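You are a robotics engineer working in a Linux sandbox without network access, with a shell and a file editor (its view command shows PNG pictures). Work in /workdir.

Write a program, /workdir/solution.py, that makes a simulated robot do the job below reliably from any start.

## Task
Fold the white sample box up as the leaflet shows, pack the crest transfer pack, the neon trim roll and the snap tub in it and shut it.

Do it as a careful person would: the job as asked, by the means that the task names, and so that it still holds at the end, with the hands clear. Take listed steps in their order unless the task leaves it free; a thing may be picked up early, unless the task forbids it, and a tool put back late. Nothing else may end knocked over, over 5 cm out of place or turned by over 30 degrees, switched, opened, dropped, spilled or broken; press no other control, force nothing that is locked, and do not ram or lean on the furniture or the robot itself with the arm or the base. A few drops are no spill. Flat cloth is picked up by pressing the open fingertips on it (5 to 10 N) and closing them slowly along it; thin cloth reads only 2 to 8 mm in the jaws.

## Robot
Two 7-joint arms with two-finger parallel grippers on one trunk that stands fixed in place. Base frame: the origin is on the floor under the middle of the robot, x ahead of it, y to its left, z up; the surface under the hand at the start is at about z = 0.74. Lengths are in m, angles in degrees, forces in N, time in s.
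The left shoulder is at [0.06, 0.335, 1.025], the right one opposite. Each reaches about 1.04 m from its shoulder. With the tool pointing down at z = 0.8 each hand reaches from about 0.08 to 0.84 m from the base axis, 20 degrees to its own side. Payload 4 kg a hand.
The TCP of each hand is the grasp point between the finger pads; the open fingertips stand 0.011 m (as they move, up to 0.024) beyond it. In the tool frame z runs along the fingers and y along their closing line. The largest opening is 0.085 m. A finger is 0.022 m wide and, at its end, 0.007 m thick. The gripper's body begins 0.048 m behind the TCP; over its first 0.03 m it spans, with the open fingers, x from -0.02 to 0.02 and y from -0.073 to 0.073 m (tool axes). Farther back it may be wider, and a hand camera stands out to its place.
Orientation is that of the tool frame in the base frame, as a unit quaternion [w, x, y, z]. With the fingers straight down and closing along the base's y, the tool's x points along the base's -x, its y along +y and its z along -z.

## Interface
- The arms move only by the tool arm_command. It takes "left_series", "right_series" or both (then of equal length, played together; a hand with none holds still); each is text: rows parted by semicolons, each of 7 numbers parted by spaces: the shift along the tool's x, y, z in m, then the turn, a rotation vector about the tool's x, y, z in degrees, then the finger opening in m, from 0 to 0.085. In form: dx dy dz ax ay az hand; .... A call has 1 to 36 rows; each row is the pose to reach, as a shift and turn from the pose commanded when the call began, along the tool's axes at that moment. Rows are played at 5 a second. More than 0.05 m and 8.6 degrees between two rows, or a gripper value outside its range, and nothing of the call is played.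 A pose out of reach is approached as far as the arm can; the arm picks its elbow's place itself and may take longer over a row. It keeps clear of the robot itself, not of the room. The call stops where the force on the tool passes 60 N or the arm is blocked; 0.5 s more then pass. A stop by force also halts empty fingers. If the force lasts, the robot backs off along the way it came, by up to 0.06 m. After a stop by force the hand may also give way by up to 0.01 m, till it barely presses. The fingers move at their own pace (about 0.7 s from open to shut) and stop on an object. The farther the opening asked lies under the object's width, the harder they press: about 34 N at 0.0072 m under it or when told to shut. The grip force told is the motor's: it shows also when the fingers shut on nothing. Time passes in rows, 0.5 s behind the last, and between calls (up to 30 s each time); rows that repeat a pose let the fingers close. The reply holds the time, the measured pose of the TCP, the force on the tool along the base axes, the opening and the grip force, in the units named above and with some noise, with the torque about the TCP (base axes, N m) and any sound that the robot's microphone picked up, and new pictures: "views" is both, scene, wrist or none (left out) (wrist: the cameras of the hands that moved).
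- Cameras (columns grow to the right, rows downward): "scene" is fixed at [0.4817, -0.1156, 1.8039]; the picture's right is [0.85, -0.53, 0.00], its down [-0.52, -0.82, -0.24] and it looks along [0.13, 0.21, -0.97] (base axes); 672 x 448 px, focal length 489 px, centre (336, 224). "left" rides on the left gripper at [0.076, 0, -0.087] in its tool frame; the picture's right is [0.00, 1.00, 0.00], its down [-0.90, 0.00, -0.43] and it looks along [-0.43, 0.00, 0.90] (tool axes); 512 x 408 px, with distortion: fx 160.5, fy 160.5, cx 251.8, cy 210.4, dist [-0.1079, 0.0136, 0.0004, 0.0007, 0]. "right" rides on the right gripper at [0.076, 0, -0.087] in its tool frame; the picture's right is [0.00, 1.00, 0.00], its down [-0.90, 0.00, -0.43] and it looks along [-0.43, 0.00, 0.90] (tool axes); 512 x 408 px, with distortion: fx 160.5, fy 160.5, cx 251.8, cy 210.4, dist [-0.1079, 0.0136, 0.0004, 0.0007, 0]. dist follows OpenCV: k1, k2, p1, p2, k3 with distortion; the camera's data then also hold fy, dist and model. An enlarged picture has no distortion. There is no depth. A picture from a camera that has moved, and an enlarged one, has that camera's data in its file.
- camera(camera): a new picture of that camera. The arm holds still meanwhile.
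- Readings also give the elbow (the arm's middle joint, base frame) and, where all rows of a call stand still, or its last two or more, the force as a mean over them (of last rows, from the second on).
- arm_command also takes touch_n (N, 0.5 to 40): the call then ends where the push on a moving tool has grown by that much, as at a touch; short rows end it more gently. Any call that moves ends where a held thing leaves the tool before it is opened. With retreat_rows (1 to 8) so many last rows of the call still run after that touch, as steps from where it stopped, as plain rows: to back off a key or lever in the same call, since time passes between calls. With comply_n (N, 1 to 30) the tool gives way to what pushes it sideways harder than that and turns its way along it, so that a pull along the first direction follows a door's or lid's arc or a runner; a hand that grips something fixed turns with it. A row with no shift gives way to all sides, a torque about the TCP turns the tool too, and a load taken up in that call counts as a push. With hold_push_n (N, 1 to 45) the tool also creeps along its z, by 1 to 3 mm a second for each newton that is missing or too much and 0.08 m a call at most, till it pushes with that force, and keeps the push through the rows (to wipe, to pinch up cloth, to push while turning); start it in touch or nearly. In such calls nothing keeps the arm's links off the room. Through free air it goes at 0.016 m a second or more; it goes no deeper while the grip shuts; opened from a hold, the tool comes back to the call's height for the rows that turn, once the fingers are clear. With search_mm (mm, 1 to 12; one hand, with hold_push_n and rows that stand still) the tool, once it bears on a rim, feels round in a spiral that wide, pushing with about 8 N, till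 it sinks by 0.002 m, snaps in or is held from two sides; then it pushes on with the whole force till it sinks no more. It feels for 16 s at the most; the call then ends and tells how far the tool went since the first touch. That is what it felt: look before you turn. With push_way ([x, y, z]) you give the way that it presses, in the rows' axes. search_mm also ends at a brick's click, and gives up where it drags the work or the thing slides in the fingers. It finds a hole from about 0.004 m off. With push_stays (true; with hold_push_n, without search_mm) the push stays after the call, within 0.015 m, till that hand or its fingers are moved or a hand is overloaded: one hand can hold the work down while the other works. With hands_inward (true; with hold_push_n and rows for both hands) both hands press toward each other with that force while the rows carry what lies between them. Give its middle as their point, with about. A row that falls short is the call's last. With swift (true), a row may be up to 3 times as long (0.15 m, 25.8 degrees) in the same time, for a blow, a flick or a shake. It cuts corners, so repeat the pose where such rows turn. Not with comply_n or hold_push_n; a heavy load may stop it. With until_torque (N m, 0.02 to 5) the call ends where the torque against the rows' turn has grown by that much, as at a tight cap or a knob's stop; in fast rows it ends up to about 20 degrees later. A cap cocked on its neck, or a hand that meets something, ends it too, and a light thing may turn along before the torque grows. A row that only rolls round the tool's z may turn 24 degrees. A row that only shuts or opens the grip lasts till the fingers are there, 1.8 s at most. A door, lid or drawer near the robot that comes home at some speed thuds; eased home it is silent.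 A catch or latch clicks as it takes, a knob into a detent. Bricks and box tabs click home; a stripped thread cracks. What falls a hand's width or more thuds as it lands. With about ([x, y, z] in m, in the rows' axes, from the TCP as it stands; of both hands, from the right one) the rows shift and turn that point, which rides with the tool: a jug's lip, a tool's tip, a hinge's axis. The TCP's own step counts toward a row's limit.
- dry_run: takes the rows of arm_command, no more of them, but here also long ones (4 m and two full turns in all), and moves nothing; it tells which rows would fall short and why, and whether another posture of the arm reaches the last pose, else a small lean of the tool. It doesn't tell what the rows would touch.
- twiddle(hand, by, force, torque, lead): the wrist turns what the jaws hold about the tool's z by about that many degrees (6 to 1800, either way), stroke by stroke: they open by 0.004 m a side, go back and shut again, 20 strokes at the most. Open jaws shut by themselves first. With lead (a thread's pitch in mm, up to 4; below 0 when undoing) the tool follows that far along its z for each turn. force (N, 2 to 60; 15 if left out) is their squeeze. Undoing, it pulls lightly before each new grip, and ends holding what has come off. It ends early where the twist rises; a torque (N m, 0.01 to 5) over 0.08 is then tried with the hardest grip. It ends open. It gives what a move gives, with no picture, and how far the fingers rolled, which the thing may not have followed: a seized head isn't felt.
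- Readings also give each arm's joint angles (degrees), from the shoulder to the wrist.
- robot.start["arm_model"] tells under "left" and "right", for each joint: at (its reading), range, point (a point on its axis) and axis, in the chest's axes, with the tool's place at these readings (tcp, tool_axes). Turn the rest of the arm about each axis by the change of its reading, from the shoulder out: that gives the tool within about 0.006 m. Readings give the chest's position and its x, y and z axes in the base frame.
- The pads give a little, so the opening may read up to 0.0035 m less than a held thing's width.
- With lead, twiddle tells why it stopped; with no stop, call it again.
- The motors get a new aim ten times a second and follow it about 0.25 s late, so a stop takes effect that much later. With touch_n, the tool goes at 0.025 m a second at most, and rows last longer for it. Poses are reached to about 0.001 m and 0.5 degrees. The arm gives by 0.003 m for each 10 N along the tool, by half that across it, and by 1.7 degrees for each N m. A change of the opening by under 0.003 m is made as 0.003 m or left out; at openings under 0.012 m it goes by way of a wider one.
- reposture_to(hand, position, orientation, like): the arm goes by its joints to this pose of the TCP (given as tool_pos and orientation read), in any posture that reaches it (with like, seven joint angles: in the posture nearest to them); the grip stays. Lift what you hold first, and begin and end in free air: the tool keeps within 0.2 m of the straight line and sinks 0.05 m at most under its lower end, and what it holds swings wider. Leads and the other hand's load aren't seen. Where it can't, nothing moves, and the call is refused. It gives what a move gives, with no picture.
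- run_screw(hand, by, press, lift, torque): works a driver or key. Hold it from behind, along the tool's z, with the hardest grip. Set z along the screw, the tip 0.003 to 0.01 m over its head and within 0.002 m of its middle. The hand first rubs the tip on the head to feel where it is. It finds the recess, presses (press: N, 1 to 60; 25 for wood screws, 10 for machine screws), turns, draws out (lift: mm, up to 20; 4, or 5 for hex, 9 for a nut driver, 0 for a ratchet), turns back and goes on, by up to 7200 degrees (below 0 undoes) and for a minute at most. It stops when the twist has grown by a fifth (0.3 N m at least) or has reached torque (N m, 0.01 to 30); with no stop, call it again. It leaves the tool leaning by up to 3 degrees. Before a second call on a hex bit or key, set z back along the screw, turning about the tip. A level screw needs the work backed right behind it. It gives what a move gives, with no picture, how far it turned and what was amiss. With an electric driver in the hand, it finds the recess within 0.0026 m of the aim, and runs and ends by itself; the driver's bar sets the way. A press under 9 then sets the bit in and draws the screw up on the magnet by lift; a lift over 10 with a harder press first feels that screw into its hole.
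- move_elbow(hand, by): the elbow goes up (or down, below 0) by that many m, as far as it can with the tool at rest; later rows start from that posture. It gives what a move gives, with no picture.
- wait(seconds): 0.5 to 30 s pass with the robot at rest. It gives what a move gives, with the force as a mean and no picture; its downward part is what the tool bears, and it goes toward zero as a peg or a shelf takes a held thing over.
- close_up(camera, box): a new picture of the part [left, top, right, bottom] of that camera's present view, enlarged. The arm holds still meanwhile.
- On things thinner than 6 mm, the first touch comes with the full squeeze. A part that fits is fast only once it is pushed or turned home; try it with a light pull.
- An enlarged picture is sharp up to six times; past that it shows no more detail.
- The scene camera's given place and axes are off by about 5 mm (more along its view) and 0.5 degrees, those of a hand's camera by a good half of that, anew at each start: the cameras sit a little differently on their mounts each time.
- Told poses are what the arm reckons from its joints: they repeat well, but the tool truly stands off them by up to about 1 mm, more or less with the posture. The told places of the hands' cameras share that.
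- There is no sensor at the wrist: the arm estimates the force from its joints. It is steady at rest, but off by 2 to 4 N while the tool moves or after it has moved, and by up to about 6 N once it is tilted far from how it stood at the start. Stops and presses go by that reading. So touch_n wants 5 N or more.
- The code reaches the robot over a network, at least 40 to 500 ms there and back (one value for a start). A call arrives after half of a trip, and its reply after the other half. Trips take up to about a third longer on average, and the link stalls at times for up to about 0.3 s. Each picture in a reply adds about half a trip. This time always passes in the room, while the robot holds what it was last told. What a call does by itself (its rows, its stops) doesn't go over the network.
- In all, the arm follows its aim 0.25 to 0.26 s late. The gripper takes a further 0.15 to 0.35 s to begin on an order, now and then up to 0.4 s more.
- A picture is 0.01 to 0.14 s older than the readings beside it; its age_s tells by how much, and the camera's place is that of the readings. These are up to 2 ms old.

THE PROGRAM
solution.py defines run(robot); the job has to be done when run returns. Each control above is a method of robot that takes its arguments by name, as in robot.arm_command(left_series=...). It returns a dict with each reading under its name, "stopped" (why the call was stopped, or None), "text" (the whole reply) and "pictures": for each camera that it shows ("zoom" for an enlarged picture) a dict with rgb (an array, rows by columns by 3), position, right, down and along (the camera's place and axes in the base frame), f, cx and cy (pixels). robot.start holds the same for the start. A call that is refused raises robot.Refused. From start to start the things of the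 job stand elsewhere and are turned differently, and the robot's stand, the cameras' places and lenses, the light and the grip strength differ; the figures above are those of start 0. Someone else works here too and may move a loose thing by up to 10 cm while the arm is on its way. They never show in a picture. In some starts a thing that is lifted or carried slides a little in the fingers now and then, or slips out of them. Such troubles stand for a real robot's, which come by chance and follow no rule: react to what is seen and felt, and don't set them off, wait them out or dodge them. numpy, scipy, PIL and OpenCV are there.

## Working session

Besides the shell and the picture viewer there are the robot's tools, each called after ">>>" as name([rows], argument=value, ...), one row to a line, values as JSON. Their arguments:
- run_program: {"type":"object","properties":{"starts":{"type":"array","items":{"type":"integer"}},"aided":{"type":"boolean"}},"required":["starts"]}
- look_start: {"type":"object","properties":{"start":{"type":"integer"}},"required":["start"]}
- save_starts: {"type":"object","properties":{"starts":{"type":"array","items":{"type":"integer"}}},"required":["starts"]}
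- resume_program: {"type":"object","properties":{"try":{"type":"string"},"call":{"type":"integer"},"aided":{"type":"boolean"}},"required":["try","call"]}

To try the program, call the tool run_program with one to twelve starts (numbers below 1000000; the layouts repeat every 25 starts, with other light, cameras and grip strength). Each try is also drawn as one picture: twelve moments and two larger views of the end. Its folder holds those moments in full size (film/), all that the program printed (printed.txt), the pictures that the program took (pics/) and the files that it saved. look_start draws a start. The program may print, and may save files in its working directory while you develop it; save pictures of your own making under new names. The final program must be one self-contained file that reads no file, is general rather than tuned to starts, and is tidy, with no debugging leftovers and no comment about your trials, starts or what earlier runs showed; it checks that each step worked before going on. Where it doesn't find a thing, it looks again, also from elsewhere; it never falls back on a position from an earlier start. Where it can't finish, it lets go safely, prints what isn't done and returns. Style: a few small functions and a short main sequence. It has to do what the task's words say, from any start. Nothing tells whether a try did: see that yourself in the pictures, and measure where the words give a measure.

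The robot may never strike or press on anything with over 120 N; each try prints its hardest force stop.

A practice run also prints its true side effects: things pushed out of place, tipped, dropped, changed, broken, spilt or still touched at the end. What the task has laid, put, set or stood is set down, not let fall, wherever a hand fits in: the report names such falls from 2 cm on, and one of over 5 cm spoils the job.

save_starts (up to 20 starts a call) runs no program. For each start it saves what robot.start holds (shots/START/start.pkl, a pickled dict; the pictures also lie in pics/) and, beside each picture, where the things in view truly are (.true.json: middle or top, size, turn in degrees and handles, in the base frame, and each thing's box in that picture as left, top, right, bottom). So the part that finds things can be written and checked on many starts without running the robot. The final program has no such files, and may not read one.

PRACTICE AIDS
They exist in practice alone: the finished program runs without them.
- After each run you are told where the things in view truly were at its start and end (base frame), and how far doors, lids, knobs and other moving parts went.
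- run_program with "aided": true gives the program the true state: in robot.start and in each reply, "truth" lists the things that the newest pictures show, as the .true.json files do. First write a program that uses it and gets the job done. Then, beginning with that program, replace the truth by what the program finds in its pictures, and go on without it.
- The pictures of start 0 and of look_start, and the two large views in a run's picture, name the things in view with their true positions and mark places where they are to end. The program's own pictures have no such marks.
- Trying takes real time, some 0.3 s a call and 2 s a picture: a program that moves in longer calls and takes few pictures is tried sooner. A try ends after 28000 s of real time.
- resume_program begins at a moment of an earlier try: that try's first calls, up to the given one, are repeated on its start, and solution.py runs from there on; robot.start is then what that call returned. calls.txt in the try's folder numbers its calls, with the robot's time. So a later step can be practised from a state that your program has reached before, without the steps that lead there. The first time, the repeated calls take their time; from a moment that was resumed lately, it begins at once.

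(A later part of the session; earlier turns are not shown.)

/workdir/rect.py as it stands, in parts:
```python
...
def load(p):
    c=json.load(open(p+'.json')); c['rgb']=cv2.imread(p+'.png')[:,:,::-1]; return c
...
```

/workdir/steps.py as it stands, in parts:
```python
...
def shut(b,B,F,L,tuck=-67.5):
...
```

View /workdir/start0/pics/000_scene.png

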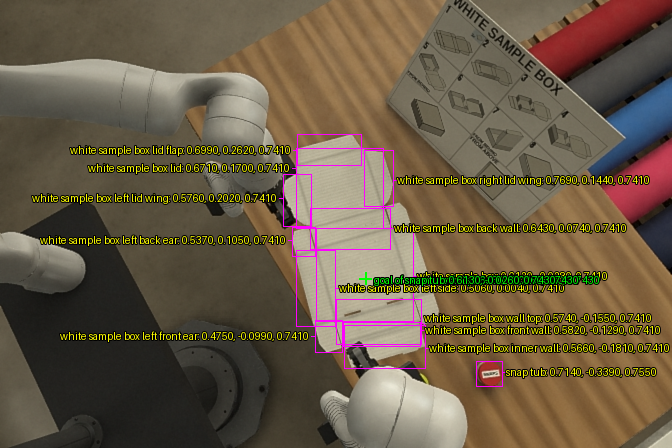

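```bash
cd /workdir; cat runs/026_start13/printed.txt | cut -c1-230 | head -40; echo; cat runs/027_start13/printed.txt | cut -c1-230; echo; cat runs/018_start13/printed.txt | cut -c1-230
```

```text
   >  iw=98.5 lbe=89.6 llw=83.5 ls=88.7 rbe=89.9 rlw=90.8 rs=88.7 wt=80.5 [([0.568, -0.062, 0.742], -1.0, 0)]
over t=313.3 l e[1.7, -0.4, 9.7] 0.3° F[-4.3, 2.6, 22.0] w41.6 r e[7.2, 1.0, 19.2] 1.4° F[0.8, -3.0, 22.4] w0.0
   > held iw=98.5 lbe=89.6 lf=93.4 llw=83.5 ls=88.7 rbe=89.9 rlw=90.8 rs=88.7 wt=80.5 [([0.57, -0.064, 0.742], 0.0, 0)]
STOPTEXT ['stopped in row 7 (left hand): the held thing left the tool; the commanded pose is now the measured one']
   > flap iw=98.5 lbe=89.6 lf=49.9 llw=83.5 ls=88.7 rbe=89.9 rlw=90.8 rs=88.7 wt=80.6 [([0.57, -0.064, 0.742], 0.0, 0)]
   >  fw=89.5 iw=98.5 lbe=89.6 lf=49.9 llw=83.5 ls=88.7 rfe=89.6 rlw=90.8 rs=88.7 wt=80.6 [([0.569, -0.065, 0.742], 0.0, 0)]
held t=321.8 l e[-0.4, 0.2, -0.1] 0.2° F[0.2, 0.3, 1.3] w39.9 r e[1.5, 1.4, 6.9] 0.7° F[2.9, 2.2, 12.5] w0.0
== MARK held t=321.8
flap pinched t=328.4 l e[-0.3, 0.0, 0.3] 0.4° F[1.8, -0.6, -0.5] w2.6 r e[1.4, 1.2, 6.8] 0.7° F[2.7, 2.1, 12.6] w0.0
lifted t=334.6 l e[-0.6, 1.0, 1.0] 0.7° F[2.2, 0.5, 1.3] w3.3 r e[1.3, 1.1, 6.8] 0.7° F[1.0, 1.3, 11.6] w0.0
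   >  fw=89.5 iw=98.4 lbe=89.6 lf=62.9 lid=14.7 llw=83.5 ls=88.8 rfe=89.6 rlw=90.8 rs=88.8 wt=80.6 [([0.569, -0.065, 0.742], 0.0, 0)]
   > let go fw=89.5 iw=98.4 lbe=89.6 lf=50.0 lid=1.7 llw=83.5 ls=88.8 rfe=89.6 rlw=90.8 rs=88.8 wt=80.7 [([0.569, -0.065, 0.741], 0.0, 0)]
up t=345.6 l e[-0.4, 0.9, 1.0] 0.2° F[2.0, 1.8, 0.4] w0.0 r e[1.2, 0.8, 6.7] 0.6° F[1.2, 1.1, 11.5] w0.0
   >  bw=85.3 fw=89.5 iw=98.4 lf=50.0 lid=12.0 llw=83.5 ls=88.8 rfe=89.6 rlw=90.8 rs=88.8 wt=80.7 [([0.569, -0.065, 0.742], 0.0, 1)]
63 t=349.1 l e[-0.3, 0.6, 1.5] 0.2° F[1.3, -0.1, 0.9] w0.0 r e[1.2, 1.2, 6.7] 0.7° F[0.3, 0.4, 11.4] w0.0
   >  bw=90.5 fw=89.5 iw=98.4 lf=50.0 lid=61.4 llw=86.7 ls=88.8 rfe=89.6 rlw=90.8 rs=88.8 wt=80.7 [([0.569, -0.065, 0.742], 0.0, 0)]
== MARK 63 t=349.1
   > F back bw=90.5 fw=89.5 iw=98.4 lf=50.0 lid=61.1 llw=86.7 ls=88.8 rfe=89.6 rlw=90.8 rs=88.8 wt=80.7 [([0.569, -0.066, 0.741], 0.0, 0)]
72 t=352.5 l e[-0.4, 0.2, 1.1] 0.1° F[2.9, -0.5, 1.7] w0.0 r e[0.1, 0.4, -0.7] 0.1° F[1.0, 0.3, -2.1] w0.0
   >  bw=90.5 fw=89.5 iw=98.4 lf=50.0 lid=70.1 llw=87.0 ls=88.8 rfe=89.6 rlw=90.8 rs=88.8 wt=80.7 [([0.57, -0.068, 0.741], 0.0, 0)]
push t=354.8 l e[-0.1, 0.5, 0.9] 0.2° F[3.0, -0.1, 1.2] w0.0 r e[0.0, -0.2, -0.3] 0.1° F[0.8, -0.1, -1.4] w0.0
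   >  bw=90.5 fw=89.5 iw=98.4 lf=54.0 lid=70.1 llw=87.0 ls=88.8 rfe=89.6 rlw=90.8 rs=88.8 wt=80.7 [([0.57, -0.068, 0.741], 0.0, 0)]
push t=356.5 l e[-0.1, 0.3, 0.8] 0.1° F[3.2, -0.5, 0.7] w0.0 r e[0.0, 0.4, -0.4] 0.1° F[0.6, 0.0, -0.1] w0.0
   >  bw=90.4 fw=89.5 iw=98.4 lf=59.4 lid=71.6 llw=87.0 ls=88.8 rfe=89.6 rlw=90.8 rs=88.8 wt=80.7 [([0.57, -0.062, 0.741], 0.0, 0)]
push t=358.1 l e[-0.1, 0.3, 0.9] 0.1° F[3.1, -0.5, 0.7] w0.0 r e[-0.3, 0.3, -0.7] 0.1° F[0.7, -0.4, -0.6] w0.0
   >  bw=90.4 fw=89.5 iw=98.4 lf=58.9 lid=74.0 llw=87.1 ls=88.8 rfe=89.6 rlw=90.8 rs=88.8 wt=80.7 [([0.57, -0.052, 0.741], 0.0, 0)]
push t=359.8 l e[-0.1, 0.4, 0.8] 0.2° F[3.1, -0.5, 0.8] w0.0 r e[0.2, 0.1, -0.3] 0.1° F[1.0, -0.6, 0.3] w0.0
   >  bw=90.3 fw=89.5 iw=98.4 lf=58.6 lid=75.8 llw=87.2 ls=88.8 rfe=89.6 rlw=90.8 rs=88.8 wt=80.7 [([0.571, -0.042, 0.741], 0.0, 0)]
75 t=361.1 l e[-0.6, 0.2, 1.3] 0.2° F[2.1, 0.4, 1.3] w0.0 r e[0.5, -0.0, -0.2] 0.1° F[1.0, -0.5, -0.1] w0.0
   >  bw=90.5 fw=89.5 iw=98.4 lf=54.3 lid=76.8 llw=87.2 ls=88.8 rfe=89.6 rlw=90.8 rs=88.8 wt=80.7 [([0.571, -0.042, 0.741], 0.0, 0)]
78.5 t=362.4 l e[0.0, 0.7, 1.3] 0.1° F[1.4, -0.2, 2.4] w0.0 r e[0.4, 0.2, -0.2] 0.1° F[1.1, -0.3, -0.2] w0.0
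   >  bw=90.5 fw=89.5 iw=98.4 lf=50.3 lid=80.0 llw=87.3 ls=88.8 rfe=89.6 rlw=90.8 rs=88.8 wt=80.7 [([0.571, -0.042, 0.741], 0.0, 0)]
   > F away bw=90.5 fw=89.5 iw=98.4 lf=50.3 lid=80.0 llw=87.3 ls=88.8 rfe=89.6 rlw=90.8 rs=88.8 wt=80.7 [([0.571, -0.042, 0.742], 0.0, 0)]
84 t=366.1 l e[-0.8, 0.8, 2.0] 0.1° F[1.8, 0.7, 4.0] w0.0 r e[0.0, 0.4, 0.6] 0.3° F[0.5, 0.4, -1.4] w0.0
   >  bw=90.5 fw=89.5 iw=98.4 lf=45.8 lid=84.8 llw=87.5 ls=88.9 rfe=89.6 rlw=90.8 rs=88.9 wt=80.7 [([0.571, -0.042, 0.742], 0.0, 0)]
88 t=367.4 l e[0.1, 0.3, 5.5] 0.4° F[0.0, 0.9, 8.3] w0.0 r e[-0.1, 0.5, 0.7] 0.3° F[0.4, 0.5, -1.3] w0.0
   >  bw=90.5 fw=89.5 iw=98.4 lf=26.6 lid=86.7 llw=87.5 ls=89.0 rfe=89.6 rlw=90.8 rs=89.0 wt=80.7 [([0.571, -0.043, 0.741], 0.0, 0)]
91 t=368.7 l e[0.5, 0.0, 9.3] 0.5° F[-0.6, 1.9, 13.0] w0.0 r e[-0.2, 0.5, 0.8] 0.3° F[0.5, 0.4, -1.3] w0.0
   >  bw=90.5 fw=89.5 iw=98.4 lf=11.4 lid=87.7 llw=87.6 ls=89.0 rfe=89.6 rlw=90.8 rs=89.0 wt=80.7 [([0.572, -0.043, 0.741], 0.0, 0)]
press t=370.4 l e[0.4, 0.1, 15.4] 0.8° F[-3.1, 4.0, 20.9] w0.0 r e[-0.3, 0.5, 0.9] 0.3° F[0.5, 0.5, -1.3] w0.0

   >  bw=90.5 iw=98.4 lbe=90.0 lf=50.0 lfe=89.6 lid=61.3 llw=86.7 ls=88.8 rbe=90.0 rlw=90.8 rs=88.8 wt=80.7 [([0.569, -0.065, 0.742], 0.0, 0)]
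   > let go bw=67.7 fw=89.5 iw=98.4 lf=50.0 lfe=89.6 lid=39.5 llw=83.5 ls=88.8 rlw=90.8 rs=88.8 wt=80.7 [([0.569, -0.065, 0.742], 0.0, 0)]
straddled t=356.8 l e[0.1, -0.1, 1.5] 0.4° F[1.7, 2.5, 1.2] w85.1 r e[1.2, 1.1, 6.7] 0.7° F[0.6, 0.5, 11.5] w0.0
   >  bw=90.5 iw=98.3 lbe=90.1 lf=49.9 lfe=89.6 lid=61.0 llw=86.7 ls=88.8 rbe=90.1 rlw=90.8 rs=88.8 wt=80.7 [([0.569, -0.065, 0.741], 0.0, 0)]
   > F back bw=90.5 iw=98.3 lbe=90.0 lf=49.9 lfe=89.6 lid=60.3 llw=86.7 ls=88.8 rbe=90.0 rlw=90.8 rs=88.8 wt=80.7 [([0.569, -0.066, 0.741], 0.0, 0)]
68 t=361.0 l e[-0.1, -0.0, 1.5] 0.4° F[2.3, 2.4, 0.9] w85.1 r e[-0.1, 0.5, -0.1] 0.2° F[-0.5, 0.0, -1.5] w0.0
   >  bw=90.5 iw=98.3 lbe=90.0 lf=49.9 lfe=89.6 lid=64.5 llw=86.8 ls=88.8 rbe=90.0 rlw=90.8 rs=88.8 wt=80.7 [([0.568, -0.07, 0.741], 0.0, 0)]
push t=363.2 l e[-1.2, 0.5, 1.3] 0.4° F[2.1, 3.1, 2.4] w85.1 r e[0.2, -0.0, -0.3] 0.2° F[1.2, -1.5, -1.0] w0.0
   >  bw=90.2 iw=98.3 lbe=89.7 lf=56.1 lfe=89.6 lid=64.8 llw=86.8 ls=88.8 rbe=90.0 rlw=90.8 rs=88.8 wt=80.7 [([0.568, -0.07, 0.741], 0.0, 0)]
push t=365.2 l e[-0.9, -0.2, 2.1] 0.3° F[1.8, 3.5, 2.8] w86.1 r e[0.5, -0.4, -0.5] 0.3° F[1.0, -4.0, 0.1] w0.0
   >  bw=89.1 fw=89.5 iw=98.3 lbe=89.7 lf=74.3 lfe=89.6 lid=65.5 llw=86.8 ls=88.8 rbe=90.0 rlw=90.8 wt=80.7 [([0.568, -0.07, 0.741], 0.0, 0)]
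push t=366.8 l e[-0.8, -0.0, 2.3] 0.3° F[1.7, 3.6, 2.9] w86.5 r e[0.5, -0.6, -0.1] 0.3° F[0.9, -4.6, -1.3] w0.0
   >  bw=84.7 fw=89.5 iw=98.3 lbe=89.7 lf=86.3 lfe=89.6 lid=70.1 llw=86.8 ls=88.8 rbe=90.0 rlw=90.8 wt=80.7 [([0.568, -0.069, 0.741], 0.0, 0)]
push t=368.3 l e[-0.7, 0.3, 2.6] 0.3° F[1.8, 3.9, 3.0] w86.5 r e[0.6, -0.9, -0.6] 0.3° F[0.2, -3.4, -1.0] w0.0
   >  bw=84.4 fw=89.5 iw=98.3 lbe=89.1 lf=96.5 lfe=89.6 lid=70.3 llw=86.8 ls=88.8 rbe=89.1 rlw=90.7 wt=80.7 [([0.568, -0.069, 0.741], 0.0, 0)]
72 t=370.0 l e[-0.5, 0.3, 1.8] 0.5° F[2.3, 2.7, 3.3] w86.5 r e[0.3, 0.2, -0.6] 0.2° F[0.1, -1.8, -1.9] w0.0
   >  bw=85.2 fw=89.5 iw=98.3 lbe=89.2 lf=97.9 lfe=89.6 lid=73.8 llw=86.9 ls=88.8 rbe=89.2 rlw=90.7 wt=80.7 [([0.568, -0.068, 0.741], 0.0, 0)]
76 t=371.2 l e[-1.1, 0.5, 2.0] 0.4° F[1.9, 2.3, 3.6] w86.5 r e[0.2, -0.4, -1.0] 0.3° F[1.5, -1.4, -0.8] w0.0
   >  bw=85.7 fw=89.5 iw=98.3 lbe=89.2 lf=96.8 lfe=89.6 lid=77.3 llw=87.1 ls=88.8 rbe=89.2 rlw=90.7 wt=80.7 [([0.568, -0.067, 0.741], 0.0, 0)]
79 t=372.5 l e[-0.2, 0.6, 2.7] 0.5° F[1.4, 3.7, 4.7] w86.5 r e[0.1, -0.9, -1.3] 0.3° F[1.4, -1.8, -0.6] w0.0
   >  bw=86.4 fw=89.5 iw=98.3 lbe=89.3 lf=95.4 lfe=89.6 lid=78.8 llw=87.1 ls=88.8 rbe=89.3 rlw=90.7 wt=80.7 [([0.569, -0.067, 0.741], 0.0, 0)]
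   > F away bw=86.0 fw=89.4 iw=98.3 lbe=89.2 lf=90.6 lid=79.3 llw=87.1 ls=88.8 rbe=89.2 rlw=90.7 rs=88.8 wt=80.7 [([0.568, -0.07, 0.741], 0.0, 0)]
84 t=376.7 l e[-0.8, -0.6, 1.9] 0.5° F[0.8, 1.3, 2.2] w86.1 r e[0.2, 1.7, -0.2] 0.2° F[0.4, 1.2, -1.8] w0.0
   >  bw=86.6 fw=89.5 iw=98.3 lbe=89.3 lf=91.4 lid=84.6 llw=87.3 ls=88.7 rbe=89.3 rlw=90.5 rs=88.8 wt=80.7 [([0.568, -0.071, 0.741], 0.0, 0)]
88 t=378.1 l e[-0.7, 0.2, 1.7] 0.3° F[1.0, 1.0, 1.8] w85.5 r e[0.1, 1.8, -0.1] 0.2° F[0.3, 1.4, -1.6] w0.0
   >  bw=87.1 fw=89.5 iw=98.3 lbe=89.4 lf=89.5 lid=89.2 llw=87.5 ls=88.8 rbe=89.4 rlw=90.4 rs=88.8 wt=80.7 [([0.568, -0.074, 0.741], 0.0, 0)]
91 t=379.4 l e[-0.8, -0.7, 3.1] 0.2° F[-0.1, 1.3, 2.6] w85.5 r e[0.1, 2.0, -0.1] 0.2° F[0.5, 1.3, -2.1] w0.0
   >  bw=87.3 fw=89.5 iw=98.3 lbe=89.5 lf=88.1 lid=91.2 llw=87.6 ls=89.0 rbe=89.5 rlw=90.4 rs=89.0 wt=80.7 [([0.568, -0.074, 0.741], 0.0, 0)]
press t=381.1 l e[-0.2, -1.7, 5.0] 0.6° F[0.3, 0.2, 5.8] w85.5 r e[0.0, 1.8, -0.1] 0.2° F[0.4, 1.3, -2.1] w0.0
   >  bw=87.6 fw=89.5 iw=98.3 lbe=89.7 lf=84.7 lid=94.9 llw=87.8 ls=89.7 rbe=89.7 rlw=90.4 rs=89.7 wt=80.8 [([0.568, -0.074, 0.741], 0.0, 0)]
   > released bw=87.5 fw=89.5 iw=98.3 lbe=89.6 lf=84.7 lfe=89.6 lid=94.9 llw=87.8 ls=89.7 rbe=89.6 rlw=90.4 rs=89.7 wt=80.8 [([0.568, -0.073, 0.742], 0.0, 0)]
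   >  bw=87.5 fw=89.5 iw=98.3 lbe=89.6 lf=84.7 lfe=89.6 lid=94.9 llw=87.8 ls=89.7 rs=89.7 wt=80.8 [([0.568, -0.073, 0.742], 0.0, 0)]
   >  bw=87.5 fw=89.5 iw=98.3 lbe=89.6 lf=84.7 lfe=89.6 lid=94.9 llw=87.8 ls=89.7 rs=89.7 wt=80.8 [([0.568, -0.073, 0.742], 0.0, 0)]

   >  lbe=89.7 lfe=86.9 ls=82.3 rbe=90.0 rfe=86.8 rs=77.4 [([0.56, -0.064, 0.741], 1.0, 0)]
up t=201.2 l e[3.6, -2.5, 20.2] 1.5° F[-6.0, 6.8, 35.5] w0.0 r e[-0.4, 0.3, 0.7] 0.4° F[-1.4, -3.0, 0.5] w39.9
   >  fw=82.8 iw=6.2 lbe=89.7 lfe=88.2 ls=82.3 rbe=90.0 rfe=87.6 rs=77.4 wt=10.7 [([0.561, -0.064, 0.741], 0.0, 0)]
   > lifted fw=40.0 iw=1.4 lbe=89.7 lfe=87.0 ls=82.3 rbe=90.0 rfe=86.8 rs=77.4 wt=5.0 [([0.562, -0.065, 0.741], 0.0, 0)]
== MARK front lifted t=204.8
up t=211.0 l e[4.3, -3.0, 20.3] 1.5° F[-4.9, 5.8, 34.8] w0.0 r e[-0.3, 0.2, -0.1] 0.3° F[-0.3, -2.5, -0.3] w33.7
   >  fw=86.2 iw=3.6 lbe=89.7 lfe=88.9 ls=82.3 rbe=90.0 rfe=88.6 rs=77.4 wt=8.1 [([0.562, -0.065, 0.741], 0.0, 0)]
-80 82 t=212.9 l e[4.4, -3.0, 20.3] 1.5° F[-4.7, 5.7, 34.7] w0.0 r e[0.5, -1.3, 0.4] 0.2° F[-0.3, -3.2, 1.2] w33.7
   >  fw=91.0 iw=7.1 lbe=89.7 lfe=94.3 ls=82.2 rbe=90.0 rfe=92.5 rs=77.4 wt=12.1 [([0.562, -0.065, 0.741], 0.0, 0)]
-68 76 t=214.6 l e[4.4, -3.0, 20.3] 1.5° F[-4.5, 5.6, 34.5] w0.0 r e[-0.0, 0.3, 1.3] 0.3° F[-0.7, -2.6, 3.3] w34.0
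   >  fw=92.8 iw=12.8 lbe=89.7 lfe=110.1 ls=81.9 rbe=90.0 rfe=101.9 rs=77.3 wt=20.9 [([0.562, -0.065, 0.741], 0.0, 0)]
-58 66 t=216.1 l e[4.5, -3.2, 20.4] 1.6° F[-4.4, 5.5, 34.5] w0.0 r e[0.1, 0.9, 3.1] 0.4° F[0.0, -1.9, 6.6] w34.3
   >  fw=92.7 iw=13.3 lbe=89.7 lfe=110.2 ls=81.9 rbe=90.0 rfe=101.6 rs=77.3 wt=38.3 [([0.562, -0.065, 0.741], 0.0, 0)]
-51 52 t=217.6 l e[4.5, -3.2, 20.4] 1.6° F[-4.3, 5.3, 34.2] w0.0 r e[0.0, 2.1, 4.5] 0.7° F[-0.6, 1.2, 8.0] w35.3
   >  fw=92.1 iw=14.1 lbe=89.7 lfe=106.4 ls=82.3 rbe=90.0 rfe=106.3 rs=82.4 wt=61.0 [([0.562, -0.065, 0.741], 0.0, 0)]
-50 40 t=219.1 l e[4.6, -3.2, 20.4] 1.7° F[-4.0, 5.2, 33.9] w0.0 r e[0.2, 1.8, 6.7] 0.5° F[-1.4, 0.0, 13.1] w36.0
   >  fw=91.1 iw=13.4 lbe=89.7 lfe=105.5 ls=88.8 rbe=90.0 rfe=105.5 rs=88.8 wt=80.6 [([0.562, -0.065, 0.741], 0.0, 0)]
-50 26 t=220.6 l e[4.6, -3.2, 20.4] 1.7° F[-3.7, 5.0, 33.8] w0.0 r e[0.4, 1.8, 12.0] 0.5° F[-6.1, -1.7, 23.1] w38.9
   >  fw=90.9 iw=26.2 lbe=89.7 lfe=101.7 ls=91.6 rbe=90.0 rfe=101.9 rs=91.7 wt=84.6 [([0.562, -0.065, 0.741], 0.0, 0)]
-50 14 t=222.8 l e[4.7, -3.2, 20.4] 1.7° F[-4.2, 5.1, 34.3] w0.0 r e[0.2, 1.0, 1.5] 0.3° F[1.1, 1.8, 1.0] w34.7
   >  fw=87.8 iw=48.2 lbe=89.7 lfe=89.4 ls=89.2 rbe=90.0 rfe=89.4 rs=89.2 wt=91.1 [([0.562, -0.065, 0.741], 0.0, 0)]
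== MARK rolled t=222.8
w28 t=225.7 l e[4.9, -3.4, 20.4] 1.7° F[-4.1, 5.1, 34.4] w0.0 r e[0.4, 0.1, 0.4] 0.5° F[1.5, 1.1, 0.0] w29.0
   >  fw=88.7 iw=52.8 lbe=89.7 lfe=89.5 ls=90.0 rbe=90.0 rfe=89.5 rs=90.0 wt=96.9 [([0.562, -0.065, 0.741], 0.0, 0)]
w22 t=227.4 l e[4.9, -3.4, 20.4] 1.7° F[-3.9, 5.1, 34.4] w0.0 r e[0.2, -0.2, 0.1] 0.5° F[1.6, 1.7, 2.0] w22.4
   >  fw=88.7 iw=62.1 lbe=89.7 lfe=89.5 ls=90.0 rbe=90.0 rfe=89.5 rs=90.0 wt=96.8 [([0.562, -0.065, 0.741], 0.0, 0)]
w16 t=229.6 l e[5.0, -3.5, 20.4] 1.7° F[-3.8, 5.0, 34.2] w0.0 r e[0.1, 2.4, 0.1] 0.7° F[0.8, 3.5, 0.7] w21.5
   >  fw=88.7 iw=67.2 lbe=89.7 lfe=89.5 ls=89.9 rbe=90.0 rfe=89.5 rs=89.8 wt=93.2 [([0.563, -0.065, 0.741], 0.0, 0)]
w11 t=231.3 l e[5.0, -3.6, 20.4] 1.7° F[-3.6, 4.7, 34.0] w0.0 r e[0.1, 3.4, 0.6] 0.9° F[0.5, 5.0, 1.3] w18.8
   >  fw=88.6 iw=81.4 lbe=89.7 lfe=89.5 ls=89.5 rbe=90.0 rfe=89.5 rs=89.5 wt=83.7 [([0.563, -0.065, 0.741], 0.0, 0)]
w6 t=233.0 l e[5.2, -3.5, 20.2] 1.7° F[-3.4, 4.4, 34.1] w0.0 r e[0.2, 2.5, 0.7] 0.9° F[0.5, 4.9, 1.4] w18.2
   >  fw=88.6 iw=84.2 lbe=89.7 lfe=89.5 ls=89.5 rbe=90.0 rfe=89.5 rs=89.4 wt=81.9 [([0.563, -0.065, 0.741], 0.0, 0)]
time: 233.0
left_tool_pos: [0.5632, -0.0083, 0.7644]
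left_orientation: [0.271, 0.963, 0.006, 0.01]
left_contact_force: [-3.4, 4.4, 34.1]
left_mean force: [-3.52, 4.47, 34.09]
left_ft_torque: [-0.22, 0.43, -0.22]
left_gripper_width: 0.0
left_grip_force: 24.8
left_joint angles: [-3.9, 62.2, -42.6, 88.3, 15.7, 27.0, -29.7]
left_elbow: [0.4291, 0.3619, 1.2249]
right_tool_pos: [0.5625, -0.1405, 0.7794]
right_orientation: [-0.008, 1.0, 0.002, 0.0]
right_contact_force: [0.5, 4.9, 1.4]
right_mean force: [0.54, 5.02, 1.25]
right_ft_torque: [0.08, 0.03, -0.05]
right_gripper_width: 0.0182
right_grip_force: 22.9
right_joint angles: [7.7, 50.1, -21.4, 86.1, 21.2, 47.6, -36.2]
right_elbow: [0.3791, -0.2929, 1.2971]
right joints allow a turn about the tool's z of: [200.0, -240.0]
chest position: [-0.0007, 0.0002, 1.0249]
chest axes: [[1.0, 0.0, 0.0007], [0.0, 1.0, -0.0001], [-0.0007, 0.0001, 1.0]]
   > end fw=52.3 iw=45.6 lbe=89.7 lfe=87.0 ls=85.8 rbe=90.0 rfe=86.8 rs=84.1 wt=55.2 [([0.563, -0.066, 0.741], 0.0, 0)]
```

```bash
cd /workdir; python3 - <<'E'
import json,glob,pickle,numpy as np
for s in range(20):
    T={}
    for f in glob.glob(f'shots/{s}/pics/*.true.json'):
        for t in json.load(open(f))['things']: T[t['name']]=t
    o=[s]
    for k in ('white sample box','crest transfer pack','neon trim roll','snap tub'):
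        t=T.get(k); o.append((t['centre'][:2],t['yaw']) if t else None)
    print(*o)
d=pickle.load(open('shots/0/start.pkl','rb')); print(d.keys()); print({k:(v if k!='rgb' else v.shape) for k,v in d['pictures']['left'].items()})
E
```

```text
0 ([0.612, -0.028], -17.0) ([0.583, 0.423], 141.0) ([0.572, -0.278], 64.0) ([0.714, -0.339], -26.0)
1 ([0.644, -0.083], -9.0) ([0.708, 0.399], -19.0) ([0.573, -0.354], 98.0) ([0.631, -0.435], 90.0)
2 ([0.657, -0.123], 9.0) ([0.693, 0.358], 170.0) ([0.57, -0.357], 67.0) ([0.668, -0.386], -66.0)
3 ([0.624, -0.032], -10.0) ([0.802, 0.441], -87.0) ([0.698, -0.383], -7.0) ([0.505, -0.323], -106.0)
4 ([0.623, -0.027], -3.0) ([0.646, 0.374], 122.0) ([0.701, -0.276], -178.0) ([0.622, -0.385], 4.0)
5 ([0.605, -0.087], -14.0) ([0.805, 0.371], 87.0) ([0.701, -0.373], -72.0) ([0.568, -0.292], 94.0)
6 ([0.635, -0.086], -1.0) ([0.581, 0.333], 176.0) ([0.771, -0.38], 104.0) ([0.538, -0.507], 47.0)
7 ([0.663, -0.025], 3.0) ([0.701, 0.414], 136.0) ([0.551, -0.286], 45.0) ([0.726, -0.388], -143.0)
8 ([0.666, 0.034], 8.0) ([0.814, 0.363], -126.0) ([0.779, -0.227], 66.0) ([0.548, -0.215], 140.0)
9 ([0.649, 0.011], 20.0) ([0.638, 0.383], 71.0) ([0.581, -0.228], 89.0) ([0.71, -0.21], 3.0)
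10 ([0.619, 0.033], 32.0) ([0.704, 0.32], -79.0) ([0.689, -0.322], 8.0) ([0.715, -0.228], 155.0)
11 ([0.589, -0.119], 2.0) ([0.791, 0.294], 89.0) ([0.747, -0.404], -88.0) ([0.637, -0.332], -104.0)
12 ([0.636, -0.099], 27.0) ([0.848, 0.213], -66.0) ([0.772, -0.321], 28.0) ([0.617, -0.335], 152.0)
13 ([0.614, -0.073], 20.0) ([0.612, 0.337], 166.0) ([0.753, -0.322], 47.0) ([0.895, -0.268], -104.0)
14 ([0.606, -0.034], -27.0) ([0.766, 0.347], -150.0) ([0.674, -0.323], 136.0) ([0.779, -0.311], -48.0)
15 ([0.634, -0.111], 31.0) ([0.607, 0.28], -124.0) ([0.532, -0.331], 18.0) ([0.818, -0.237], 179.0)
16 ([0.677, 0.063], 20.0) ([0.581, 0.467], -159.0) ([0.728, -0.232], -121.0) ([0.625, -0.235], 105.0)
17 ([0.664, -0.024], -2.0) ([0.772, 0.417], -149.0) ([0.628, -0.294], -126.0) ([0.737, -0.297], -7.0)
18 ([0.585, -0.057], -16.0) ([0.613, 0.393], 71.0) ([0.778, -0.242], 158.0) ([0.736, -0.333], 55.0)
19 ([0.659, 0.009], 152.0) ([0.546, 0.398], 75.0) ([0.514, -0.371], 144.0) ([0.637, -0.307], -153.0)
dict_keys(['stopped', 'text', 'time', 'left_tool_pos', 'left_orientation', 'left_contact_force', 'left_ft_torque', 'left_gripper_width', 'left_grip_force', 'left_joint angles', 'left_elbow', 'right_tool_pos', 'right_orientation', 'right_contact_force', 'right_ft_torque', 'right_gripper_width', 'right_grip_force', 'right_joint angles', 'right_elbow', 'chest position', 'chest axes', 'pictures', 'arm_model'])
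{'position': array([0.4431, 0.157 , 1.0582]), 'right': array([1.2e-03, 1.0e+00, 5.0e-04]), 'down': array([ 0.9023, -0.0013,  0.4311]), 'along': array([ 4.311e-01, -1.000e-04, -9.023e-01]), 'f': 160.5, 'cx': 251.8, 'cy': 210.4, 'fy': 160.5, 'dist': array([-0.1079,  0.0136,  0.0004,  0.0007,  0.    ]), 'model': 'radial', 'age_s': 0.031, 'rgb': (408, 512, 3)}
```

```bash
mkdir -p /workdir/src; cd /workdir/src; cat > a_arms.py <<'E'
"""Folds a roll-end mailer box from its flat blank, packs three things in it and shuts it.

Lengths are in mm, angles in degrees. The box frame has its origin on the table under the middle of
the box's floor, u pointing away from the robot and v pointing to the lid.
"""
import re
from collections import namedtuple
from itertools import product

import cv2
import numpy as np
from scipy.optimize import least_squares
from scipy.spatial.transform import Rotation

U, V, Z = np.eye(3)
TABLE = 740.0
SHOULDER = {'left': np.array([60.0, 335, 0]), 'right': np.array([60.0, -335, 0])}
REACH = 705      # from the shoulder, with the fingers straight down
WRIST = 310      # from the wrist to the fingertips

Pose = namedtuple('Pose', 'p R w')


class Failed(Exception):
    """A step could not be done."""


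# ---------------------------------------------------------------- poses and arms

def turn(axis, angle):
    return Rotation.from_rotvec(np.multiply(axis, angle), degrees=True).as_matrix()


def way(angle):
    return turn(Z, angle) @ U


def heading(vector):
    return np.degrees(np.arctan2(vector[1], vector[0]))


def wrap(angle, period=360):
    return (angle + period / 2) % period - period / 2


def unit(vector):
    return vector / np.linalg.norm(vector, axis=-1, keepdims=True)


def upright(facing=0, lean=0):
    """Fingers down, the camera on the side `facing`, the hand leaning to the second axis."""
    return turn(-U, lean) @ turn(Z, facing) @ np.diag([1.0, -1, -1])


def tip(point, R, opening=0, spot=(0, 0, 0), gap=None):
    """The pose that brings a spot (tool axes, from the fingertips, `gap` apart) to the point."""
    gap = opening if gap is None else gap
    length = np.sqrt(57.15 ** 2 - (gap / 2 - 5.8) ** 2) - 32.4
    return Pose(np.asarray(point, float) - R @ (np.asarray(spot) + length * Z), R, opening)


def shifted(pose, shift):
    return pose._replace(p=pose.p + shift)


def outward(hand, point):
    return (point - SHOULDER[hand]) * (1, 1, 0)


def pressed(hand, pose, depth):
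    """The aim that presses straight down: the arm gives away from its shoulder as well as up."""
    return shifted(pose, -depth * (Z + 0.33 * unit(outward(hand, pose.p))))


def tween(a, b, share):
    """A pose between two others. The wrist never rolls the camera past the robot's side."""
    facing = [heading(pose.R[:, 0]) for pose in (a, b)]
    tilt = [Rotation.from_matrix(pose.R @ upright(f).T).as_rotvec() for pose, f in zip((a, b), facing)]
    R = Rotation.from_rotvec(tilt[0] + share * (tilt[1] - tilt[0])).as_matrix()
    return Pose(a.p + share * (b.p - a.p), R @ upright(facing[0] + share * (facing[1] - facing[0])), b.w)


def rows_needed(a, b, step):
    half = tween(a, b, 0.5)
    angle = 2 * max(np.degrees(Rotation.from_matrix(half.R.T @ pose.R).magnitude()) for pose in (a, b))
    return max(1, int(np.ceil(max(np.linalg.norm(b.p - a.p) / step, angle / 7.5) - 1e-6)))


def series(start, poses):
    rows = [[*(start.R.T @ (p - start.p) / 1000), *Rotation.from_matrix(start.R.T @ R).as_rotvec(degrees=True),
             w / 1000] for p, R, w in poses]
    return '; '.join(' '.join(f'{x:.5f}' for x in row) for row in rows)


class Arms:
    """Moves the hands along paths of poses in the base frame."""

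    def __init__(self, robot):
        self.robot, self.reading = robot, robot.start
        self.aim = {hand: self.measured(hand) for hand in SHOULDER}
        self.commanded = dict(self.aim)
        self.heard = ''

    def measured(self, hand):
        w, x, y, z = self.reading[hand + '_orientation']
        return Pose(1000 * np.array(self.reading[hand + '_tool_pos']), Rotation.from_quat([x, y, z, w]).as_matrix(),
                    float(np.clip(1000 * self.reading[hand + '_gripper_width'], 0, 85)))

    def wait(self, seconds):
        self.reading = self.robot.wait(seconds=seconds)

    def reposture(self, hand, pose):
        x, y, z, w = Rotation.from_matrix(pose.R).as_quat().tolist()
        self.reading = self.robot.reposture_to(hand=hand, position=(pose.p / 1000).tolist(), orientation=[w, x, y, z],
                                               like=[-15, 30, -40, 85, 20, 72, -25])
        self.aim[hand] = self.commanded[hand] = self.measured(hand)

    def move(self, paths, step=45, **options):
        """Follows the paths together. Returns why the move was stopped, or None."""
        rows = {hand: [] for hand in SHOULDER}
        last = dict(self.aim)
        for i in range(max(map(len, paths.values()))):
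            goal = {**last, **{hand: path[min(i, len(path) - 1)] for hand, path in paths.items()}}
            count = max(rows_needed(last[hand], goal[hand], step) for hand in paths)
            for hand in rows:
                rows[hand] += [tween(last[hand], goal[hand], (k + 1) / count) for k in range(count)]
            last = goal
        done, total = 0, len(rows['left'])
        for _ in range(total // 36 + 8):
            batch = {hand: rows[hand][done:done + 36] for hand in rows
                     if hand in paths or self.commanded[hand] is not self.aim[hand]}
            stopped = self.play(batch, options)
            if stopped and 'left the tool' not in stopped:
                self.aim.update({hand: self.commanded[hand] for hand in paths})
                return stopped
            row = re.search(r'row (\d+)', stopped or '')
            done += max(0, int(row.group(1)) - 2) if row else 0 if stopped else 36
            if done >= total:
                return None
        raise Failed('the arm keeps being stopped')

    def play(self, rows, options):
        calls = {hand + '_series': series(self.commanded[hand], poses) for hand, poses in rows.items()}
        self.reading = self.robot.arm_command(**calls, **options)
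        self.heard += ''.join(re.findall(r'heard:.*', self.reading['text']))
        for hand, poses in rows.items():
            self.aim[hand] = self.commanded[hand] = poses[-1]
        if self.reading['stopped']:
            self.commanded = {hand: self.measured(hand)._replace(w=self.aim[hand].w) for hand in SHOULDER}
        return self.reading['stopped']
E
cat > d_fold.py <<'E'


# ---------------------------------------------------------------- folding

def station(cell, hand, opening=0):
    """Takes a hand up and out of the other one's way, to its own end of the box."""
    now = cell.box.local(cell.arms.aim[hand].p)
    v = -190 if hand == cell.box.front_hand else 300
    cell.arms.move({hand: [shifted(cell.arms.aim[hand], max(0, 130 - now[2]) * Z),
                           cell.box.world(tip((0, v, max(130, now[2] - 25)), upright(), opening))]})


def hold(cell, hand, pose, depth):
    """Presses the shut fingertips down on the card and leaves them there."""
    cell.move(hand, [shifted(pose, 90 * Z), shifted(pose, 9 * Z), pose])
    cell.arms.move({hand: [pressed(hand, cell.box.world(pose), depth)] * 2})


def unhold(cell, hand):
    now = cell.arms.measured(hand)._replace(w=0)
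    cell.arms.move({hand: [shifted(now, 6 * Z), shifted(now, 90 * Z)]})


def edge_arc(radius, angle, below=0):
    """Where a panel's outer face is at that radius: how far out from its hinge, and how high."""
    c, s = np.cos(np.radians(angle)), np.sin(np.radians(angle))
    return radius * c + 1.5 * s, 1.5 + radius * s - 1.5 * c - below


class Flange:
    """A panel that is raised by its free edge with the flat of both fingers."""

    def __init__(self, middle, out, width, facing):
        self.middle, self.out, self.width, self.facing = np.array([*middle, 0.0]), out, width, facing
        self.along = abs(np.cross(Z, out))

    def pose(self, out, height, yaw=0, roll=0):
        R = turn(np.cross(self.out, self.along), yaw) @ turn(np.cross(self.along, Z), roll) @ upright(self.facing)
        corner = upright(self.facing).T @ (-11 * self.out - 26.5 * self.along)
        return tip(self.middle + out * self.out - 26.5 * self.along + height * Z, R, 40, corner)


def lift_edge(cell, hand, flange, preload=6):
    """One finger presses on the edge and lifts it by friction; the other slips under and carries it up."""
    at, r = flange.pose, flange.width
    cell.move(hand, [at(r + 20, 90, 10), at(r + 20, 10, 10)] + [at(r + 20, -5, 10)] * 2)
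    cell.move(hand, [at(r + 9.2 - preload, -6, 10)] * 2, step=5)
    path = [at(r + 9.2 - preload, -6, 10, roll) for roll in (3, 5, 7, 7)]
    path += [at(r + 9.2 * k - preload, -6, 10 * k, 7) for k in (0.5, 0, -0.3, -0.3)]
    for angle in np.arange(390 / r, 81, 195 / r):
        k = np.clip((80 - angle) / 40, 0, 1)
        path.append(at(*edge_arc(r - 1.5 - k * (preload - 1.5), angle, 9), -3 * k, 7 * k))
    path += [at(*edge_arc(r, angle, 12)) for angle in (70, 60, 50, 40, 30)]
    cell.move(hand, path + [at(r + 5, edge_arc(r, 30, 12)[1])])


def crease(cell, hand, flange, angle, dwell):
    """Folds a raised panel past where it is to stand, since the card springs back."""
    at, r = flange.pose, flange.width
    up = [at(*edge_arc(r, a, 12)) for a in range(30, 90, 6)]
    over = [at(*edge_arc(r - 11, a)) for a in np.linspace(90, angle, 8)]
    cell.move(hand, up + over + over[-1:])
    cell.arms.wait(dwell)
    cell.move(hand, over[::-2] + [at(2, r - 9), at(35, r - 9), at(35, 90)])


def fold(cell, hand, name, flange, angle, enough, dwell=7):
    for attempt in range(4):
        lift_edge(cell, hand, flange, 6 + attempt)
        crease(cell, hand, flange, angle, dwell)
        if cell.inspect(hand, flange.middle[1], [name])[name] >= enough:
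            return
    raise Failed(f'the {name} does not stay up')


def sweep_ear(cell, hand, side, end, angle):
    """Swings an ear in round its upright hinge with the shut fingers."""
    def at(a, height=10):
        ear = np.array([side, end, 0]) * way(90 + a)
        face = np.array([side, end, 0]) * way(a)
        R = upright(-side * end * (180 - angle) * np.clip((a - 30) / 90, 0, 1))
        x, y = abs(face @ R[:, :2])
        clear = 1.5 + max(11 * x + 6.5 * y, 8 * x + 14 * y)
        return tip(np.array([90 * side, 78.2 * end, height]) + 43 * ear + clear * face, R)
    cell.move(hand, [at(-15, 90)] * 2 + [at(a) for a in np.linspace(-15, angle, 15)] + [at(angle)])
    cell.arms.wait(7)
    cell.move(hand, [at(a) for a in np.linspace(angle, 65, 5)[1:]] + [at(65, 90)])


def fold_ear(cell, hand, side, end):
    name = f"{'far' if side > 0 else 'near'} {'back' if end > 0 else 'front'} ear"
    for angle in (148, 155, 160):
        sweep_ear(cell, hand, side, end, angle)
        if cell.inspect(hand, 90 * end, [name])[name] >= 65:
            return
    raise Failed(f'the {name} does not stay in')


def fold_sides(cell):
    box = cell.box
    hold(cell, box.lid_hand, tip((0, 35, 3), upright(0, 30)), 20)
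    cell.inspect(box.front_hand, -60)
    for name, side in (('far side', 1), ('near side', -1)):
        fold(cell, box.front_hand, name, Flange((86.5 * side, -30), side * U, 48.5, 0), 160, 65)


def fold_ears(cell):
    box = cell.box
    for side in (1, -1):
        fold_ear(cell, box.front_hand, side, -1)
    unhold(cell, box.lid_hand)
    cell.move(box.lid_hand, [tip((0, 170, 130), upright())])
    hold(cell, box.front_hand, tip((0, -30, 3), upright(0, -30)), 16)
    cell.inspect(box.lid_hand, 120)
    for side in (1, -1):
        fold_ear(cell, box.lid_hand, side, 1)
    unhold(cell, box.front_hand)
    station(cell, box.front_hand)


def roll_front_wall(cell, hand):
    """One finger stands the wall up and rolls it over the ears; both then pinch its tabs to their slots."""
    def jaw(v, height, opening=54):
        return tip((0, v, height), upright(), opening, (0, -opening / 2, 0))

    def pinch(v, opening, gap, height=5):
        return [tip((0, v, height), upright(), opening, gap=gap)] * 3
    cell.move(hand, [jaw(-190, 120), jaw(-190, 45)])
    cell.move(hand, [jaw(-165, 45), jaw(-140, 60), jaw(-115, 75), jaw(-94, 82)], step=20)
    cell.move(hand, [jaw(*p) for p in ((-80, 82), (-66, 78), (-52, 70), (-41, 58), (-35, 45), (-35, 5))], step=6)
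    cell.move(hand, pinch(-63, 44, 44) + pinch(-67, 34, 34))
    for height in (5, 4, 3.5):
        cell.move(hand, pinch(-72, 24, 24, height) + pinch(-75, 0, 18, height) + pinch(-78, 0, 12, height) * 2)
        seated = cell.arms.measured(hand).w < 12
        if seated:
            break
    cell.move(hand, pinch(-78, 26, 10) * 2 + pinch(-78, 26, 10, 75))
    return seated


def lock_front_wall(cell):
    box, hand = cell.box, cell.box.front_hand
    hold(cell, box.lid_hand, tip((0, 45, 3), upright(0, 30)), 20)
    cell.inspect(hand, -110)
    for attempt in range(4):
        lift_edge(cell, hand, Flange((0, -81.6), -V, 101.4, -90), 5 + attempt)
        cell.move(hand, [tip((0, -205, 110), upright(-90), 54)])
        if cell.inspect(hand, -150, ['front wall'])['front wall'] > 20:
            break
    else:
        raise Failed('the front wall does not come up')
    for _ in range(3):
        if roll_front_wall(cell, hand):
            cell.arms.heard = ''
            cell.move(hand, [tip((0, -76, 75), upright())] * 4)
            hold(cell, hand, tip((0, -76, 51), upright()), 24)
            cell.arms.wait(2)
            unhold(cell, hand)
            box.angles.update(LOCKED)
            if 'click' in cell.arms.heard or cell.inspect(hand, -90, ['front wall'])['front wall'] > 80:
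                break
    else:
        raise Failed('the tabs of the front wall do not lock')
    unhold(cell, box.lid_hand)
    station(cell, box.lid_hand)


def fold_lid_edges(cell):
    """The wings are creased to stand square. The flap is left springy: it holds the lid shut."""
    box, hand = cell.box, cell.box.lid_hand
    cell.inspect(hand, 225)
    cell.move(box.front_hand, [tip((0, 100, 110), upright(0, -30))])
    hold(cell, box.front_hand, tip((0, 175, 3), upright(0, -30)), 22)
    cell.inspect(hand, 240)
    for name, side in (('far wing', 1), ('near wing', -1)):
        fold(cell, hand, name, Flange((82 * side, 225), side * U, 40.5, 0), 162, 76)
    fold(cell, hand, 'flap', Flange((0, 282.6), V, 39.4, 90), 100, 35, dwell=0.5)
    unhold(cell, box.front_hand)
    cell.move(box.front_hand, [tip((0, -60, 130), upright())])


# ---------------------------------------------------------------- the lid

def leaning(v, height, lean, opening=0, across=0, behind=0, gap=None):
    """A pose in the box's middle plane, of the spot `across` toward the lid and `behind` the tips."""
    return tip((0, v, height), upright(0, lean), opening, (0, -across, -behind), gap)


def hold_tray(cell):
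    """The front hand presses on the front wall, lying low so that the lid can come down over it."""
    hold(cell, cell.box.front_hand, leaning(-79, 51, -58, across=-6.5), 10)


def behind_lid(angle, out=0):
    """The side of the shut fingers under the lid's front edge, wall and lid raised as one."""
    v, height, _ = 81.6 * U + 1.5 * V + 201 * way(angle)
    return leaning(v + out, height, 50 - max(0, angle - 25) / 2, across=-13.5, behind=21)


def on_lid(angle):
    """The shut fingertips on the outside of the lid, which is tipped forward by that angle."""
    v, height, _ = 81.6 * U + 49.5 * V + 125 * way(90 + angle) + 1.5 * way(angle)
    return leaning(v, height, 20, across=-6.5)


def astride(angle, up=0, back=0):
    """One finger backs the back wall while the other bears on the lid, tipped forward by that angle."""
    offset = 1.5 + np.array([-1.5, 9.5, 0]) @ way(angle)
    lean = 180 - angle - np.degrees(np.arccos(offset / 85))
    return leaning(83.1 + back, 40 + up, lean, 85, across=42.5)


def pull_lid_up(cell, hand):
    """Lifts the lid by its flap, far enough for a finger to get under it."""
    def at(share, opening, up=22):
        lean = 25 - 62 * share
        v, height, _ = 81.6 * U + 1.5 * V + 48 * way(50 * share) + 153 * way(64 * share) + up * way(90 - lean)
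        return leaning(v, height, lean, opening, gap=3)
    cell.move(hand, [at(0, 40, 90), at(0, 40)] + [at(0, 0)] * 5)
    if cell.arms.measured(hand).w > 1:
        cell.move(hand, [at(k, 0) for k in np.linspace(0, 1, 13)[1:]] + [at(1, 0)] * 15)
        cell.move(hand, [at(k, 0) for k in (0.9, 0.8, 0.7, 0.6, 0.5)] + [at(0.5, 40)] * 5 + [at(0.5, 40, 80)])
    else:
        cell.move(hand, [at(0, 40)] * 5 + [at(0, 40, 90)])


def stand_lid(cell, hand, start):
    """Gets behind the lid and pushes it upright."""
    cell.move(hand, [leaning(365, 150, 30), behind_lid(start, 45), behind_lid(start, 5)])
    cell.move(hand, [behind_lid(a) for a in np.arange(start, 95, 4.8)] + [on_lid(10)])


def raise_lid(cell):
    box, hand = cell.box, cell.box.lid_hand
    for _ in range(3):
        cell.inspect(box.front_hand, -20)
        hold_tray(cell)
        pull_lid_up(cell, hand)
        stand_lid(cell, hand, 12)
        cell.arms.wait(2)
        cell.move(hand, [behind_lid(a) for a in range(90, 30, -10)] + [leaning(365, 150, 30)])
        unhold(cell, box.front_hand)
        if cell.inspect(box.front_hand, -20, ['back wall', 'lid'])['back wall'] > 30:
            return
    raise Failed('the lid does not come up')


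def tuck_flap(cell):
    """One hand brings the lid down while the other pushes the flap in behind the front wall."""
    front, back = cell.box.front_hand, cell.box.lid_hand

    def pusher(v, height):
        return leaning(v, height, -42, across=6.5)
    cell.move(back, [on_lid(a) for a in (20, 30, 45, 55, 63, 63, 50, 35, 20, 10)], step=15)
    cell.move(back, [astride(45, 70, 70)] * 4 + [astride(45, 0, 30), astride(50, 0, 8), astride(63)], step=20)
    cell.move(front, [leaning(-79, 56, -58, across=-6.5), leaning(-115, 58, -58, across=-6.5), pusher(-112, 100)])
    cell.move(back, [astride(68)], step=10)
    cell.move(front, [pusher(*p) for p in ((-93, 90), (-83, 82), (-73, 77), (-65, 76))], step=4)
    for angle, v, height in ((72, -65, 68), (76, -65, 64), (79, -66, 64), (81, -68, 64)):
        cell.move_both([pusher(v, height)], [astride(angle)], step=4)
    cell.move(front, [pusher(-85, 64), leaning(-170, 110, -42)])
    cell.move(back, [astride(a) for a in (84, 87, 89, 91, 92)] + [astride(92, -2)] * 2, step=5)
    cell.arms.wait(8)
    cell.move(back, [astride(92, 0, 3), astride(92, 30, 8), astride(92, 120, 20)], step=15)
E

```

```text
(no output)
```

```bash
cd /workdir; ls -la src; wc -l src/*; tail -5 src/d_fold.py; ls runs | tail -3
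```

```text
total 28
drwxr-xr-x 2 agent agent  4096 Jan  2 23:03 .
drwxr-xr-x 9 agent agent  4096 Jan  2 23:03 ..
-rw-r--r-- 1 agent agent  6108 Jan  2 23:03 a_arms.py
-rw-r--r-- 1 agent agent 12045 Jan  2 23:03 d_fold.py
  150 src/a_arms.py
  264 src/d_fold.py
  414 total
        cell.move_both([pusher(v, height)], [astride(angle)], step=4)
    cell.move(front, [pusher(-85, 64), leaning(-170, 110, -42)])
    cell.move(back, [astride(a) for a in (84, 87, 89, 91, 92)] + [astride(92, -2)] * 2, step=5)
    cell.arms.wait(8)
    cell.move(back, [astride(92, 0, 3), astride(92, 30, 8), astride(92, 120, 20)], step=15)
025_start13
026_start13
027_start13
```

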